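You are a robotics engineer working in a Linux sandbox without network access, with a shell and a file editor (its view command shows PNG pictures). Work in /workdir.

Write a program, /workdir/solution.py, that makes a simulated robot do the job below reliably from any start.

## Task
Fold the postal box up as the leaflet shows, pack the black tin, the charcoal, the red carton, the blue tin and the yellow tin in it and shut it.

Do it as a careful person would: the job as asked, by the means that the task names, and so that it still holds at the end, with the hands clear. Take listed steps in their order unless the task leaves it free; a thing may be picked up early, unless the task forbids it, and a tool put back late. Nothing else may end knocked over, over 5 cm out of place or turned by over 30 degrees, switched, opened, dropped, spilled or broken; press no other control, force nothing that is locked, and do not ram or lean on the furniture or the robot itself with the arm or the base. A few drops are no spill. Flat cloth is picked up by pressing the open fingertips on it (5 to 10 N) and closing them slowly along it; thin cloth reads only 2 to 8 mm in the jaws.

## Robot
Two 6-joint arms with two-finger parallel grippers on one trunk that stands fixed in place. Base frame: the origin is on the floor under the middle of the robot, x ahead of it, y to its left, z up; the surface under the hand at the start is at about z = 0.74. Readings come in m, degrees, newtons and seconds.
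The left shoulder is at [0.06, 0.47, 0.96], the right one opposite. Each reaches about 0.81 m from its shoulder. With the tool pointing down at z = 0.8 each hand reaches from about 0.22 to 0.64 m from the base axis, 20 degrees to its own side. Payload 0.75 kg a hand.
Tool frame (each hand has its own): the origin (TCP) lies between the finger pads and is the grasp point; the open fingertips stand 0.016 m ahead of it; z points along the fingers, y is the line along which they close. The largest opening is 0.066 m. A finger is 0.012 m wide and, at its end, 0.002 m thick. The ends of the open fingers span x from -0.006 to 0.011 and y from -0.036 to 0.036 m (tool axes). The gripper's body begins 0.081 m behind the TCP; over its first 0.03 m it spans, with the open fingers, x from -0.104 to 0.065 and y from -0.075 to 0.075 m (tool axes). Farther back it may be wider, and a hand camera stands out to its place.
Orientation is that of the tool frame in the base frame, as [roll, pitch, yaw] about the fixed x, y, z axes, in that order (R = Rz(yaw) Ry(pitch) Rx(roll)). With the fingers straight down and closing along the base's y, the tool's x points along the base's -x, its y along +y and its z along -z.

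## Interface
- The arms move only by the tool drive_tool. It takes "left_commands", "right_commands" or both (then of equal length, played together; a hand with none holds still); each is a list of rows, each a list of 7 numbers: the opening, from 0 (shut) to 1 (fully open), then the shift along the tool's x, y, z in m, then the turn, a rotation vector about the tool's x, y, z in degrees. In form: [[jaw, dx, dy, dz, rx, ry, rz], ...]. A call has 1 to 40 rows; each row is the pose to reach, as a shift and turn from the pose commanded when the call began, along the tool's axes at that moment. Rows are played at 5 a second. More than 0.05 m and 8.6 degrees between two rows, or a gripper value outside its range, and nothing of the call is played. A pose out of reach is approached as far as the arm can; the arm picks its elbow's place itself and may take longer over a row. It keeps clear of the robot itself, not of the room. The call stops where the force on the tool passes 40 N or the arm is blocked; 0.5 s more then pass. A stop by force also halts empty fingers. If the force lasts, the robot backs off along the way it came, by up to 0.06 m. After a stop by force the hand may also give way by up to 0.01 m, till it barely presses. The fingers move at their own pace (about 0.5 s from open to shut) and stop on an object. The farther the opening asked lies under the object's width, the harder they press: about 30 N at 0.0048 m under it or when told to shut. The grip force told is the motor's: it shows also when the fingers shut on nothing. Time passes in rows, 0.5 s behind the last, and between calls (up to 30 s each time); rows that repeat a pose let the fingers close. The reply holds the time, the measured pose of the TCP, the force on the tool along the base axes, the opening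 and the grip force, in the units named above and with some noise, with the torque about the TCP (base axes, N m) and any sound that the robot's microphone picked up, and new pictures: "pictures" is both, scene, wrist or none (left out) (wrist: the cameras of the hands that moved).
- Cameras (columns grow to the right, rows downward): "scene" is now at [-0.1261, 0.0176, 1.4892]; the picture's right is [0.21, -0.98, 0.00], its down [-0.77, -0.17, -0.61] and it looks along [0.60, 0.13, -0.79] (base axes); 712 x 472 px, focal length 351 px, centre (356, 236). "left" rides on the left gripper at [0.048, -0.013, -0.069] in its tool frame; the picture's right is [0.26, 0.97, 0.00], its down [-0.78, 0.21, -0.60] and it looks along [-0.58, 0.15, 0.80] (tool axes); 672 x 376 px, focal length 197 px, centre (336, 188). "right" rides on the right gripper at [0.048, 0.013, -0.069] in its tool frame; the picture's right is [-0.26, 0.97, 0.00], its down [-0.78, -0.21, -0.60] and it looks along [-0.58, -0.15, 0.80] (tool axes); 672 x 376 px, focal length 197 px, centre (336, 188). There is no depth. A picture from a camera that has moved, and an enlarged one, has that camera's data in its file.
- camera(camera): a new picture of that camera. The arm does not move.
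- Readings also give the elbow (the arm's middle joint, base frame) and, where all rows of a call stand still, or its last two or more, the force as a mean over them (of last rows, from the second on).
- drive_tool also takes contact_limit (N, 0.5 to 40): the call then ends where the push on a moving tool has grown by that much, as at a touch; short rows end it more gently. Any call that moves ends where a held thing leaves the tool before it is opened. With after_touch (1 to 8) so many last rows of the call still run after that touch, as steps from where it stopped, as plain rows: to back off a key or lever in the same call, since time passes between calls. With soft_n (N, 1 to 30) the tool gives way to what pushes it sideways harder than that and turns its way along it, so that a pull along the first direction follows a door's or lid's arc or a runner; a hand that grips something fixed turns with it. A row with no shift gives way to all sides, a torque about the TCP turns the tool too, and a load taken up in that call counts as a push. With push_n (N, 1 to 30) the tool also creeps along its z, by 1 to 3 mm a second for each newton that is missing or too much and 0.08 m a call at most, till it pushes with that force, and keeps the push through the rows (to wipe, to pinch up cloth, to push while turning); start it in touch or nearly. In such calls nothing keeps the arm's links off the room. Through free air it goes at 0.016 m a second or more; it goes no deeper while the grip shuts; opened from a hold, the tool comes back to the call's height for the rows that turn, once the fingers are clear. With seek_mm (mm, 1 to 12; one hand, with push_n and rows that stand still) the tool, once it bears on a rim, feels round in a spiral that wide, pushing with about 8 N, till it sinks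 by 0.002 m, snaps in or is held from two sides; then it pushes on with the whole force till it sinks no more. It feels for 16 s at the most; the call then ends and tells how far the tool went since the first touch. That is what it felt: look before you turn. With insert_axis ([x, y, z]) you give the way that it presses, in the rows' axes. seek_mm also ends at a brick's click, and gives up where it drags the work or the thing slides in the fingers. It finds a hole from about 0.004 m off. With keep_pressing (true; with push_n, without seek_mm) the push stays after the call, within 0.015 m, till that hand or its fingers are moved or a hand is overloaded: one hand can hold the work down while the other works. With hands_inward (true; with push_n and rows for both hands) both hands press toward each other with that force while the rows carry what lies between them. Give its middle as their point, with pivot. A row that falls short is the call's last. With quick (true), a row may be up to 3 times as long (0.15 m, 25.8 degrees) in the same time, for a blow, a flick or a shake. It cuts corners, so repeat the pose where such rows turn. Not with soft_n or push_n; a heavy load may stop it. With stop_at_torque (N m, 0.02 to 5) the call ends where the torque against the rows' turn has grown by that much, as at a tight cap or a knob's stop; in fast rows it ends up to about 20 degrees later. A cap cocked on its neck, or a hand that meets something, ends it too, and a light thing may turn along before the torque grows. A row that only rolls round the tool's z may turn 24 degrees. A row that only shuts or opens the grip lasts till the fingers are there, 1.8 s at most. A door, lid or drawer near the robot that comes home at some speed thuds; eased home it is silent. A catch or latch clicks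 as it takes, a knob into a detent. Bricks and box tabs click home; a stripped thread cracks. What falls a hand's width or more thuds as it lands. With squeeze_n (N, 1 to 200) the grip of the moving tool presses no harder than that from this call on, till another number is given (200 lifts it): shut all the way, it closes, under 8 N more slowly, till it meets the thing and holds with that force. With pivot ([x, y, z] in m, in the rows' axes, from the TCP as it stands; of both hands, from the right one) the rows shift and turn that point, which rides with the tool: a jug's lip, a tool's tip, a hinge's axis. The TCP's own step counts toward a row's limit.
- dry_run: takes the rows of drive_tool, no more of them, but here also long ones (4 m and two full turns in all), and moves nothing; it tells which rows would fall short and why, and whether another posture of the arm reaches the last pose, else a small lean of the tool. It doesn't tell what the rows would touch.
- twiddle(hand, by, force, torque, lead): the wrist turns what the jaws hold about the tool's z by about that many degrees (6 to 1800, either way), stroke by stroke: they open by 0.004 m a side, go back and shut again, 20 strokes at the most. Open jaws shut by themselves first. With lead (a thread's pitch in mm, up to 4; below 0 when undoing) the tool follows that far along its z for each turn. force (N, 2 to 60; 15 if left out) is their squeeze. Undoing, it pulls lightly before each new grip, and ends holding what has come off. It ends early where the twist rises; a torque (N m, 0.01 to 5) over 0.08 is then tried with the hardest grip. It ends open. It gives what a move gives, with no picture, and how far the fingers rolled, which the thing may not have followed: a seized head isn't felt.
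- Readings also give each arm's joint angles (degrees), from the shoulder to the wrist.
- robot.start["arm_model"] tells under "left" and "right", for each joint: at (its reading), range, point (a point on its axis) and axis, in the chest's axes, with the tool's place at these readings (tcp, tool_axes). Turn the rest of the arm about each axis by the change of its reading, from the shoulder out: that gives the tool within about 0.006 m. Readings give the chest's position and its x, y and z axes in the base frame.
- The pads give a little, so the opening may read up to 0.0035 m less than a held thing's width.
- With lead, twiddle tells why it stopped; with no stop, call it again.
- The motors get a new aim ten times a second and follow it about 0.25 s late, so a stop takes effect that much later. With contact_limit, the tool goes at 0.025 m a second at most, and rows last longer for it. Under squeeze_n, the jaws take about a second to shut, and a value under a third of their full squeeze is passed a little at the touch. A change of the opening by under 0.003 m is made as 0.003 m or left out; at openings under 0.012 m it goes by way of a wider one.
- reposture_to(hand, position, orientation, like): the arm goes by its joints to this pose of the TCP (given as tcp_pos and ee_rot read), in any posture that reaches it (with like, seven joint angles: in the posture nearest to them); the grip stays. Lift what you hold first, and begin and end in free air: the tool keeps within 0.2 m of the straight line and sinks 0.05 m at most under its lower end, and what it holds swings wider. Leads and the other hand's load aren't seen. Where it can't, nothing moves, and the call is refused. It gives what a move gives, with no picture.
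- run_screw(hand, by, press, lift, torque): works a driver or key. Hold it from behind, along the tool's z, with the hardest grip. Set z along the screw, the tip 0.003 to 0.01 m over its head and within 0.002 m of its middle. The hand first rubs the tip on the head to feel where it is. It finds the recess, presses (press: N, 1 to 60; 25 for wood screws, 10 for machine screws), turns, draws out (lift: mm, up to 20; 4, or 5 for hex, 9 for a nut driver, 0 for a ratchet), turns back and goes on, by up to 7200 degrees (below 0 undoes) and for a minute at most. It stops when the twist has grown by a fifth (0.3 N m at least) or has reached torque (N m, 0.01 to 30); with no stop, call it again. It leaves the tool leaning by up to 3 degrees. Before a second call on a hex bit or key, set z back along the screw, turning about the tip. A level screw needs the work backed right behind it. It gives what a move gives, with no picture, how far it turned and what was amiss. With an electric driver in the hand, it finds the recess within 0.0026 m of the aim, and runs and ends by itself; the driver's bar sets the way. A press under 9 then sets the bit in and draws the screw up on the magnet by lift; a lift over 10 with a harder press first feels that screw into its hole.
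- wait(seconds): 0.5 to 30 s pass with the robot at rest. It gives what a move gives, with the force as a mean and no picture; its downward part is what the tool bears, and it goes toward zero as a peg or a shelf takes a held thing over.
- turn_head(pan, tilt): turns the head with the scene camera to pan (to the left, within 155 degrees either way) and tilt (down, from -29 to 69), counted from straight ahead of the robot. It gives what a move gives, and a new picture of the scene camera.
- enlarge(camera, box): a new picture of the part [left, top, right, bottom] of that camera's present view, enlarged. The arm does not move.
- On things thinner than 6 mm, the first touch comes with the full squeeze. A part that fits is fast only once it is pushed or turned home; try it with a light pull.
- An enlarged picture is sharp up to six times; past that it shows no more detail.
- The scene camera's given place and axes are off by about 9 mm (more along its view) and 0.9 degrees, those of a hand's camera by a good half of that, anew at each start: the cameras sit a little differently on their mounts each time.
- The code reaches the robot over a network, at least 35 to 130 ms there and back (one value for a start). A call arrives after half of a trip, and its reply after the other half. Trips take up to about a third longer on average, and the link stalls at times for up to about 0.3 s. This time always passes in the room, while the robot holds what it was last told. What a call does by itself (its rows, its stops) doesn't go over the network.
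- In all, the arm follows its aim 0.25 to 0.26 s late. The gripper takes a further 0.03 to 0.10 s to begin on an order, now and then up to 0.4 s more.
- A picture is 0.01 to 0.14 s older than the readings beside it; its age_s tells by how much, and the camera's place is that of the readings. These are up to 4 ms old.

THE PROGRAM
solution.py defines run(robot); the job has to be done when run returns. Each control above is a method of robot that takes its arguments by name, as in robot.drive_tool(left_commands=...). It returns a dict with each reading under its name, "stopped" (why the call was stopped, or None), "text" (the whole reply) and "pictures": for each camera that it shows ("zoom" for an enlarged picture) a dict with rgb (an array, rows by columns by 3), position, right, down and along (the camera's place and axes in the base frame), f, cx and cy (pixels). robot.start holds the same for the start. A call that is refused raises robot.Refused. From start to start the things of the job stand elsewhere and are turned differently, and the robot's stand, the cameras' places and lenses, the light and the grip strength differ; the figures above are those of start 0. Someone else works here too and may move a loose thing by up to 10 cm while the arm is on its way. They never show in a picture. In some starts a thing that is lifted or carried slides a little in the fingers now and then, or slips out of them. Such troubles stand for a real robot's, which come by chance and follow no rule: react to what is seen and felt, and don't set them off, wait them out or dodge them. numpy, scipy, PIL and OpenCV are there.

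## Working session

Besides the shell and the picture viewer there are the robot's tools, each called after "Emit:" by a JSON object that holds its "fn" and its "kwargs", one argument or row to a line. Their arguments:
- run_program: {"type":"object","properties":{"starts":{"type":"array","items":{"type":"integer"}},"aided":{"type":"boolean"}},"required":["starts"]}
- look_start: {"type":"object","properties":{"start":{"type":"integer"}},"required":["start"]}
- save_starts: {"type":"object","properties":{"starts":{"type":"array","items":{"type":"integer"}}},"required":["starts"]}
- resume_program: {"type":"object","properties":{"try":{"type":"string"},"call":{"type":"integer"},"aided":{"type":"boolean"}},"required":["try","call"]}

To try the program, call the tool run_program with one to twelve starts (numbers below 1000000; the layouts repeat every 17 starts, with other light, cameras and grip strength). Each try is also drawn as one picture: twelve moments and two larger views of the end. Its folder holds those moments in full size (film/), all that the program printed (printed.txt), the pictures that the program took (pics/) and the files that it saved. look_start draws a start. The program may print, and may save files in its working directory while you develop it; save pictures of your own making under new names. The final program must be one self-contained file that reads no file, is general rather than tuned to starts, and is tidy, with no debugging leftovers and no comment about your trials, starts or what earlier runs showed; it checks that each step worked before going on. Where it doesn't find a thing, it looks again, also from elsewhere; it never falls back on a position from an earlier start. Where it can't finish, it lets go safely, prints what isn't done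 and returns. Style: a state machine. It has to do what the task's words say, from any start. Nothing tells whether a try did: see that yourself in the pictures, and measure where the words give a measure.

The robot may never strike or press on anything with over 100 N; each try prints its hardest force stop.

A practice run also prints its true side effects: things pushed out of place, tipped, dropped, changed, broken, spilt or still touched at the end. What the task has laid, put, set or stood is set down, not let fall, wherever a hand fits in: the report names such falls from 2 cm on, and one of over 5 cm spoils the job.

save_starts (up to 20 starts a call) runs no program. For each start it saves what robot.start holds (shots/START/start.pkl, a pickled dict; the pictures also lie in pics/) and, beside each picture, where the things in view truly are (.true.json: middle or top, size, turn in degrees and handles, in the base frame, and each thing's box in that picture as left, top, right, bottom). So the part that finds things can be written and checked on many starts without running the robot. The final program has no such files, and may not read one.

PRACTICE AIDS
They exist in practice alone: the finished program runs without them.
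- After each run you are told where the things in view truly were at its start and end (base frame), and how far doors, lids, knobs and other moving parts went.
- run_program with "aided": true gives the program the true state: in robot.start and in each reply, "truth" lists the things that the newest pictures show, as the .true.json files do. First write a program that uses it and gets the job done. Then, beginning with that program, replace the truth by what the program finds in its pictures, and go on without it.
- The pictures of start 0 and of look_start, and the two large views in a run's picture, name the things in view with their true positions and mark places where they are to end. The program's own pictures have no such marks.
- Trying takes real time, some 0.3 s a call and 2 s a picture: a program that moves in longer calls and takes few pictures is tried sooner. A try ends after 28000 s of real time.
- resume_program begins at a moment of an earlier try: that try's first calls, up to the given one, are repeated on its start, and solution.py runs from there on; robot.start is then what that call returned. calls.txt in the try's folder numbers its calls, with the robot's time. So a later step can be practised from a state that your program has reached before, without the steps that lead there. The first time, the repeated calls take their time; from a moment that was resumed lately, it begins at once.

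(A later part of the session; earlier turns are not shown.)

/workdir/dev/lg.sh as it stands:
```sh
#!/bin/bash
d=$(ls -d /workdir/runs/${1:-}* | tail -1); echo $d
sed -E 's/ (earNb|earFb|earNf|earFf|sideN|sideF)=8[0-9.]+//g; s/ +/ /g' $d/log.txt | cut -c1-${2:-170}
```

```bash
cd /workdir; bash dev/lg.sh 100 170 | grep -v "black tin\|charcoal" | head -18; cat src/i_lid.py src/k_shut.py
```

```text
/workdir/runs/100_start124
 fits red carton [0. 0.41 0.58 0.27 0.22 0.56 0.56 0.11 0.12 0.23 0.78 0.78 0.32]
 red carton in box [ 31. -46. 29.] yaw 9 err [-10.3 8.2 -5.9] 1 tilt 40
[524] == reach pack the red carton
 at hand 0.79 [-0.6 0.8 0.7] 0
[527] == pack pack the red carton
 gripped l err [-0.6 0.6 0.3] [ 0.5 0. -0. ] F [-0.2, -0.6, -4.9] w 0.0248 33.3
 TRUE good-tip [ 9. -5. 4.] -82.0 tilt 41
 over l err [ 0.5 -1.3 -1.1] [ 0.4 0.3 -0.2] F [-9.8, 20.1, -1.8] w 0.0248 33.0
 TRUE good-tip [ 8. -6. 5.] -94.0 tilt 41
 at hand same 0.88 (10, 0, 0, 0.02) 3
 set l err [ 0.3 -0.2 -0.3] [ 0. -0. 0.] F [-8.1, 18.2, 4.0] w 0.0256 6.4
 TRUE good-tip [ 8. -5. 8.] -91.0 tilt 3
[547] survey 0.68 t=956.1 true [0.365, -0.072] 179, est [ 0.359 -0.068] 179.5, flap=/78
 red carton in box [57. 28. 3.] yaw -0 err [-8.1 3. -9. ] -0 tilt 0
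[548] == reach pack the blue tin
 at hand 0.81 [-1.5 1.8 0. ] 0
[551] == pack pack the blue tin


# ------------------------------------------------------------------ the lid
# The left hand holds the tray by its front wall while the right one raises the lid and twists its wings and flap in.

GRASPS = [(x, pitch, lean) for lean in (0, 5) for x in (0.0, 0.04) for pitch in (10, 20, 30)]
FLAP_GRIPS = (0, 20), (0, 30), (0.03, 15), (0, 10), (-0.04, 20)
TIPPING = 15

# The angles of the back wall's crease and the lid's, and the force that it takes to hold them.
RAISE = [(11, 6, 0), (22, 8, 2), (34, 8, 2), (48, 8, 2), (62, 8, 2), (76, 8, 2), (90, 14, 2), (90, 32, 2),
         (78, 22, 1), (62, 15, 0), (42, 8, 0)]


def grasp_way(box, x, pitch, lean, opening=0.0, rise=0.0, force=0):
    """The double front wall between the fingers."""
    R = box.R @ tool_axes(Y, lean, pitch)
    return tip_way(box(x, -HALF_Y + 0.0033, 0.014 + rise), R, opening, force=-force * Z)


def grasp_ways(box, grasp):
    return [grasp_way(box, *grasp, 0.032, 0.06), grasp_way(box, *grasp, 0.032), grasp_way(box, *grasp, force=14)]


def take_front(arm, box, grasp, flip):
    top, low, _ = grasp_ways(box, grasp)
    arm.jump(top, flip=flip)
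    arm.move(top, low, low, low, step=0.02)
    arm.grip(0, 4)
    if not DOUBLE_WALL - 0.004 < arm.opening < DOUBLE_WALL + 0.004:
        raise Setback('the fingers missed the front wall')


def leave_front(arm):
    arm.move(arm.way._replace(wrench=NO_WRENCH))
    arm.grip(0.028)
    arm.shift(0.07 * Z)


def plan_lid(rig, box, ways_for, options, places=()):
    """The right hand's waypoints and flip, and the left hand's grasp and flip, also for these places of the box."""
    left, right = rig.left, rig.right
    for grasp, left_flip in itertools.product(GRASPS, FLIPS):
        held = grasp_ways(box, grasp) + [grasp_way(b, *grasp) for b in places]
        if left.strain(held, left_flip, NOBODY) <= 0:
            beside = left.body_along(held[2:], left_flip)
            for option in options:
                ways = ways_for(box, *option)
                for flip in FLIPS:
                    if right.strain(ways, flip, beside) <= 0:
                        return ways, flip, grasp, left_flip
            break
    raise Setback('the lid is out of reach')


def tipped(box, angle):
    """The box tipped up on the lower edge of its front wall."""
    edge = HALF_Y + CARD / 2
    x, y, z = box(0, edge * (cos(angle) - 1), edge * sin(angle))
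    return box.but({'x': x, 'y': y, 'z': z, 'roll': angle})


def raise_ways(box, x, heading):
    """The lower fingertip goes in under the flap, swings the back wall upright, and comes back out."""
    R, ways = tool_axes(turn(Z, heading) @ -box.y, 55), []
    for back, lid, force in RAISE:
        lifted = box.but({'back': back, 'lid': lid})
        ways.append(tip_way(lifted.on('flap', x, FLAP_Y + 0.01, -CARD / 2), R, OPEN, -1,
                            force * lifted.frame('flap')[0][:, 2]))
    return [shifted(ways[0], 0.1 * box.y + 0.02 * Z), shifted(ways[0], 0.085 * box.y), *ways,
            shifted(ways[-1], 0.04 * box.y + 0.02 * Z)]


def plan_raise(rig, box):
    keep_off_plate(box.but({'back': 25, 'lid': 8}))
    options = list(itertools.product((-0.04, 0), (0, -20, 20, -40)))
    return plan_lid(rig, box, raise_ways, options, [tipped(box, TIPPING)])


def raise_lid(rig, ways, flip, grasp, left_flip):
    left, right, box = rig.left, rig.right, rig.box
    take_front(left, box, grasp, left_flip)
    right.jump(ways[0], flip=flip)
    left.move(*[grasp_way(tipped(box, a), *grasp) for a in steps(0, TIPPING, 3)])
    right.move(*ways[:3], ways[2], step=0.015)
    show(right, 'under')
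    left.move(*[grasp_way(tipped(box, a), *grasp, force=14 * (1 - a / TIPPING)) for a in steps(TIPPING, 0, 2)])
    show(left, 'lowered')
    right.move(*ways[3:10], step=0.015)
    rig.call('wait', seconds=5)
    show(right, 'up')
    right.move(*ways[10:], step=0.02)
    leave_front(left)


def twist_way(box, name, spot, inward, angle, opening=0.0, rise=0.0):
    """A wing or the flap between the fingers. On the flat blank, their tips are at the spot and they point inward."""
    R, p = box.but({name: angle}).frame(name)
    return tip_way(p + R @ (spot - rise * inward), R @ np.column_stack([np.cross(Z, inward), Z, inward]), opening)


def twist_ways(box, name, spot, inward, far, back):
    """Take hold, lean the lid to this angle of the back wall, fold far, let it spring back, and let go."""
    start, rest, leaning = box[name], 0.62 * far, box.but({'back': back})

    def way(box, angle, *more):
        return twist_way(box, name, spot, inward, angle, *more)

    there = [way(box.but({'back': a}), start) for a in np.linspace(box['back'], back, 4)[1:]]
    home = [way(box.but({'back': a}), rest) for a in np.linspace(back, box['back'], 4)[1:]]
    return [way(box, start, 0.034, 0.055), way(box, start, 0.034), *there,
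            *[way(leaning, a) for a in np.linspace(start, far, 13)[1:]],
            *[way(leaning, a) for a in np.linspace(far, rest, 5)[1:]], *home, way(box, rest, 0.024, 0.05)]


def wing_ways(box, s, pitch, back):
    return twist_ways(box, ('wing', s), np.array([s * (LID_X + 0.026), 0.249, 0]),
                      np.array([-s * sin(pitch), -cos(pitch), 0]), 158, back)


def flap_ways(box, x, pitch, back):
    return twist_ways(box, 'flap', np.array([x, FLAP_Y + 0.013, 0]), np.array([-sin(pitch), -cos(pitch), 0]), 118, back)


def plan_wing(s, rig, box):
    return plan_lid(rig, box, wing_ways, [(s, pitch, back) for pitch in (30, 22, 15) for back in (box['back'], 66)])


def plan_flap(rig, box):
    return plan_lid(rig, box, flap_ways, [(*grip, box['back'] + more) for more in (0, -12, 12) for grip in FLAP_GRIPS])


def twist(rig, ways, flip, grasp, left_flip):
    left, right = rig.left, rig.right
    take_front(left, rig.box, grasp, left_flip)
    left.move(grasp_way(rig.box, *grasp, force=7), grasp_way(rig.box, *grasp, force=14))
    right.jump(ways[0], flip=flip)
    right.move(ways[0], *ways[1:2] * 3, step=0.02)
    pinch(right, 'lid')
    show(right, 'pinched')
    right.move(*ways[2:11], step=0.015)
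    show(right, 'half')
    right.move(*ways[11:17], step=0.015)
    rig.call('wait', seconds=7)
    show(right, 'twisted')
    held = right.opening > THINNEST
    right.move(*ways[17:-1], step=0.015)
    right.grip(0.024)
    right.move(ways[-1])
    leave_front(left)
    confirm(rig, held, 'lid')


# ------------------------------------------------------------------ shutting
# The right hand pushes the lid over, then bears on it with one finger and backs the box with the other,
# while a finger of the left hand pushes the flap in behind the front wall.

def on_lid(box, x, along, lid, back=90):
    """A spot on the outside of the lid, and the lid's inward normal."""
    lidded = box.but({'back': back, 'lid': lid})
    return lidded.on('lid', x, LID_Y + along, -CARD / 2), lidded.frame('lid')[0][:, 2]


def swing_ways(box, x, pitch):
    """The shut fingers swing the lid up and forward, and open."""
    ways = []
    for back, lid, along, lean, opening, force in (
            (box['back'] - 14, box['lid'], 0.07, 62, 0, 0), (box['back'], box['lid'], 0.07, 62, 0, 0),
            (62, 15, 0.07, 60, 0, 1.5), (78, 19, 0.068, 57, 0, 2.5), (90, 25, 0.065, 52, 0, 4),
            (90, 38, 0.061, 44, 0, 5), (90, 43, 0.059, 38, OPEN, 5)):
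        spot, normal = on_lid(box, x, along, lid, back)
        ways.append(tip_way(spot, tool_axes(-box.y, lean, pitch), opening, 1, force * normal))
    return [shifted(ways[0], 0.05 * box.y), *ways]


def clamp_way(box, x, pitch, lid, force=5, backing=0):
    """The front finger on the lid and the other one behind the back wall."""
    spot, normal = on_lid(box, x, 0.058, lid)
    lean = math.degrees(math.acos((box(0, HALF_Y + 0.0025) - spot) @ box.y / OPEN))
    return tip_way(spot, tool_axes(-box.y, lean, pitch), OPEN, 1, force * normal - backing * box.y)


def flap_way(box, heading, lid, flap, force=0):
    tucked = box.but({'back': 90, 'lid': lid, 'flap': flap})
    return tip_way(tucked.on('flap', 0, FLAP_Y + 0.027, -CARD / 2), tool_axes(turn(Z, heading) @ box.y, 50), 0, 0,
                   force * tucked.frame('flap')[0][:, 2])


def stop_ways(box, heading):
    """The shut fingers in front of the front wall, to keep the box from sliding."""
    low = tip_way(box(0, -HALF_Y - 0.003, 0.028), tool_axes(turn(Z, heading) @ box.y, 50), 0)
    return [shifted(low, -0.04 * box.y + 0.04 * Z), shifted(low, -0.03 * box.y), low]


def plan_shut(rig, box):
    left, right = rig.left, rig.right
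    for heading, left_flip in itertools.product((0, 12, 24), FLIPS):
        pushing = stop_ways(box, heading) + [flap_way(box, heading, 70, a, 7) for a in (30, 106)]
        if left.strain(pushing, left_flip, NOBODY) <= 0:
            beside = left.body_along(pushing[-1:], left_flip)
            for x, pitch, flip in itertools.product((0, -0.04, 0.03), (0, 10, -10, 16), FLIPS):
                ways = swing_ways(box, x, pitch) + [clamp_way(box, x, pitch, a, 12) for a in (52, 70, 90)]
                if right.strain(ways, flip, beside) <= 0:
                    return heading, left_flip, x, pitch, flip
    raise Setback('the lid is out of reach')


def shut_lid(rig, heading, left_flip, x, pitch, flip):
    left, right, box = rig.left, rig.right, rig.box
    stop, swing = stop_ways(box, heading), swing_ways(box, x, pitch)

    def clamp(*a):
        return clamp_way(box, x, pitch, *a)

    def push(*a):
        return flap_way(box, heading, *a)

    left.jump(stop[0], flip=left_flip)
    left.move(stop[0], *stop, step=0.015)
    right.jump(swing[0], flip=flip)
    right.move(swing[0], swing[0], *swing[:-1], step=0.012)
    show(right, 'swung')
    right.move(swing[-1], swing[-1], twist=0.7)
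    show(right, 'opened')
    right.move(*[clamp(a) for a in steps(48, 70, 2)], clamp(70))
    show(right, 'clamped')
    left.move(stop[1], *[shifted(push(70, 30), -d * box.y - h * Z) for d, h in ((0.03, 0.02), (0.01, 0), (0, 0))],
              step=0.015)
    show(left, 'before')
    shares = np.linspace(0, 1, 8)
    rig.follow({left: [push(70, a) for a in (40, 50, 58)] + [push(70, 62 + 44 * k, 7 * k) for k in (*shares, 1, 1)],
                right: [clamp(70)] * 3 + [clamp(70, 5 + 2 * k, 5 * k) for k in shares]})
    show(left, 'pushed'); show(right, 'pushed', False)
    rig.follow({left: [push(min(a, 77), 106 - 0.6 * (a - 70), 7) for a in steps(70, 81, 1)],
                right: [clamp(a, 7 + 0.4 * (a - 70), 5) for a in (*steps(70, 81, 1), 81, 81)]})
    show(left, 'in'); show(right, 'in', False)
    eased = left.way._replace(wrench=NO_WRENCH)
    rig.follow({left: [shifted(eased, k * (0.4 * Z - box.y)) for k in (0.003, 0.012, 0.03, 0.05)],
                right: [clamp(81, 11, b) for b in (2, 0)]})
    show(right, 'left gone')
    right.move(*[clamp(a, 12) for a in steps(81, 88, 1.5)])
    rig.call('wait', seconds=7)
    show(right, 'down')
    right.move(*[shifted(clamp(90, 0), d * box.y + h * Z) for d, h in ((0, 0), (0.006, 0.006), (0.04, 0.07))],
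               step=0.015)
```

```bash
cd /workdir && ls && wc -l src/*.py && ls bak | tail -5
```

```text
__pycache__
bak
dev
pics
runs
shots
solution.py
src
start0
   134 src/a_geom.py
   411 src/b_arm.py
   254 src/c_model.py
   344 src/d_see.py
   225 src/e_sight.py
   237 src/f_sides.py
    80 src/g_ears.py
   196 src/h_front.py
   151 src/i_lid.py
   186 src/j_pack.py
    94 src/k_shut.py
    95 src/l_move.py
   279 src/z_run.py
  2686 total
src_088
src_092
src_093
src_098
```

```bash
cd /workdir && cp -r src bak/src_101 && cat dev/mk.py && cat dev/full.py && cat dev/drop.py && cat dev/lint.py && cat dev/lg.sh
```

```text
#!/usr/bin/env python3
"""mk.py final | mk.py main.py [try checkpoint-substring [index]]: build solution.py"""
import sys,glob,base64,zlib,py_compile,re
src=''.join(open(f).read() for f in sorted(glob.glob('/workdir/src/*.py')))
if sys.argv[1]=='final':
    out=''.join(l for l in src.splitlines(True) if not l.lstrip().startswith('show(') and '# dev' not in l)
else:
    blob=''
    if len(sys.argv)>2:
        f=sorted(glob.glob(f'/workdir/runs/{sys.argv[2]}*/ck_*{sys.argv[3]}*.pkl'))[int(sys.argv[4]) if len(sys.argv)>4 else -1]
        blob=base64.b64encode(zlib.compress(open(f,'rb').read())).decode(); print('resume',f.split('/')[-2],'call',int(f.split('ck_')[1][:4]),f.split('/')[-1])
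    out=src+'\n'+open('/workdir/dev/dbg.py').read()+f'RESUME={blob!r}\n'+open('/workdir/'+sys.argv[1]).read()
open('/workdir/solution.py','w').write(out)
py_compile.compile('/workdir/solution.py',doraise=True)
VERBOSE.update(["pack","tabs"])
def run(robot): drive(robot,most=8)
import os
DICE=np.random.default_rng(int.from_bytes(os.urandom(4),'little')); DROPPED=set(); CHANCE=0.6
_carry=carry_good
def carry_good(arm,take,put):
    name=take.good.name
    if name in DROPPED or DICE.random()>CHANCE:
        DROPPED.add(name); return _carry(arm,take,put)
    DROPPED.add(name)
    above,over=(grip_ways(g)[0]._replace(opening=0) for g in (take,put))
    path=arm.path([above,over],0.02); n=len(arm.path([above],0.02)); k=int(DICE.integers(n,len(path)+1)); w=arm.opening+0.012
    path=path+path[-1:]*3
    log(f'   DROP {name} at {k-n}/{len(path)-3-n}'); CUR[0]='pack the '+name
    with holding(arm):
        arm.rig.follow({arm:path[:k]+[p._replace(opening=w) for p in path[k:k+3]]})
        arm.grip(0,4)
_choose=Job.choose_good
def choose_good(self):
    T=getattr(self.rig,'T',{})
    odd=[f"{n} tilt {T[n]['tilt']} z {T[n]['centre'][2]}" for n in GOODS if n in T and (T[n]['tilt']>4 or T[n]['centre'][2]>0.762)]
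    if odd: log('   ODD',odd)
    return _choose(self)
Job.choose_good=choose_good
def run(robot): drive(robot,most=16)
import ast,re,collections
src=open('/workdir/solution.py').read(); t=ast.parse(src)
uses=collections.Counter(re.findall(r'[A-Za-z_][A-Za-z_0-9]*',src))
names=set()
for n in ast.walk(t):
    if isinstance(n,(ast.FunctionDef,ast.ClassDef)): names.add(n.name)
    if isinstance(n,ast.Name) and isinstance(n.ctx,ast.Store): names.add(n.id)
    if isinstance(n,ast.alias): names.add((n.asname or n.name).split('.')[-1])
print('once only:',[n for n in names if uses[n]==1 and not n.startswith('__')])
for f in ast.walk(t):
    if isinstance(f,ast.FunctionDef):
        loads={n.id for n in ast.walk(f) if isinstance(n,ast.Name) and isinstance(n.ctx,ast.Load)}
        st={n.id for n in ast.walk(f) if isinstance(n,ast.Name) and isinstance(n.ctx,ast.Store)}|{a.arg for a in f.args.args}
        un=st-loads-{'_','self'}
        if un: print(f.name,f.lineno,un)
import builtins
defined=names|set(dir(builtins))|{a.arg for f in ast.walk(t) if isinstance(f,(ast.FunctionDef,ast.Lambda)) for a in f.args.args+f.args.kwonlyargs+[x for x in (f.args.vararg,f.args.kwarg) if x]}|{h.name for h in ast.walk(t) if isinstance(h,ast.ExceptHandler)}
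print('undefined:',{n.id for n in ast.walk(t) if isinstance(n,ast.Name) and n.id not in defined})
print('long:',[i+1 for i,l in enumerate(src.splitlines()) if len(l)>120], 'lines',src.count('\n'))
#!/bin/bash
d=$(ls -d /workdir/runs/${1:-}* | tail -1); echo $d
sed -E 's/ (earNb|earFb|earNf|earFf|sideN|sideF)=8[0-9.]+//g; s/ +/ /g' $d/log.txt | cut -c1-${2:-170}
```

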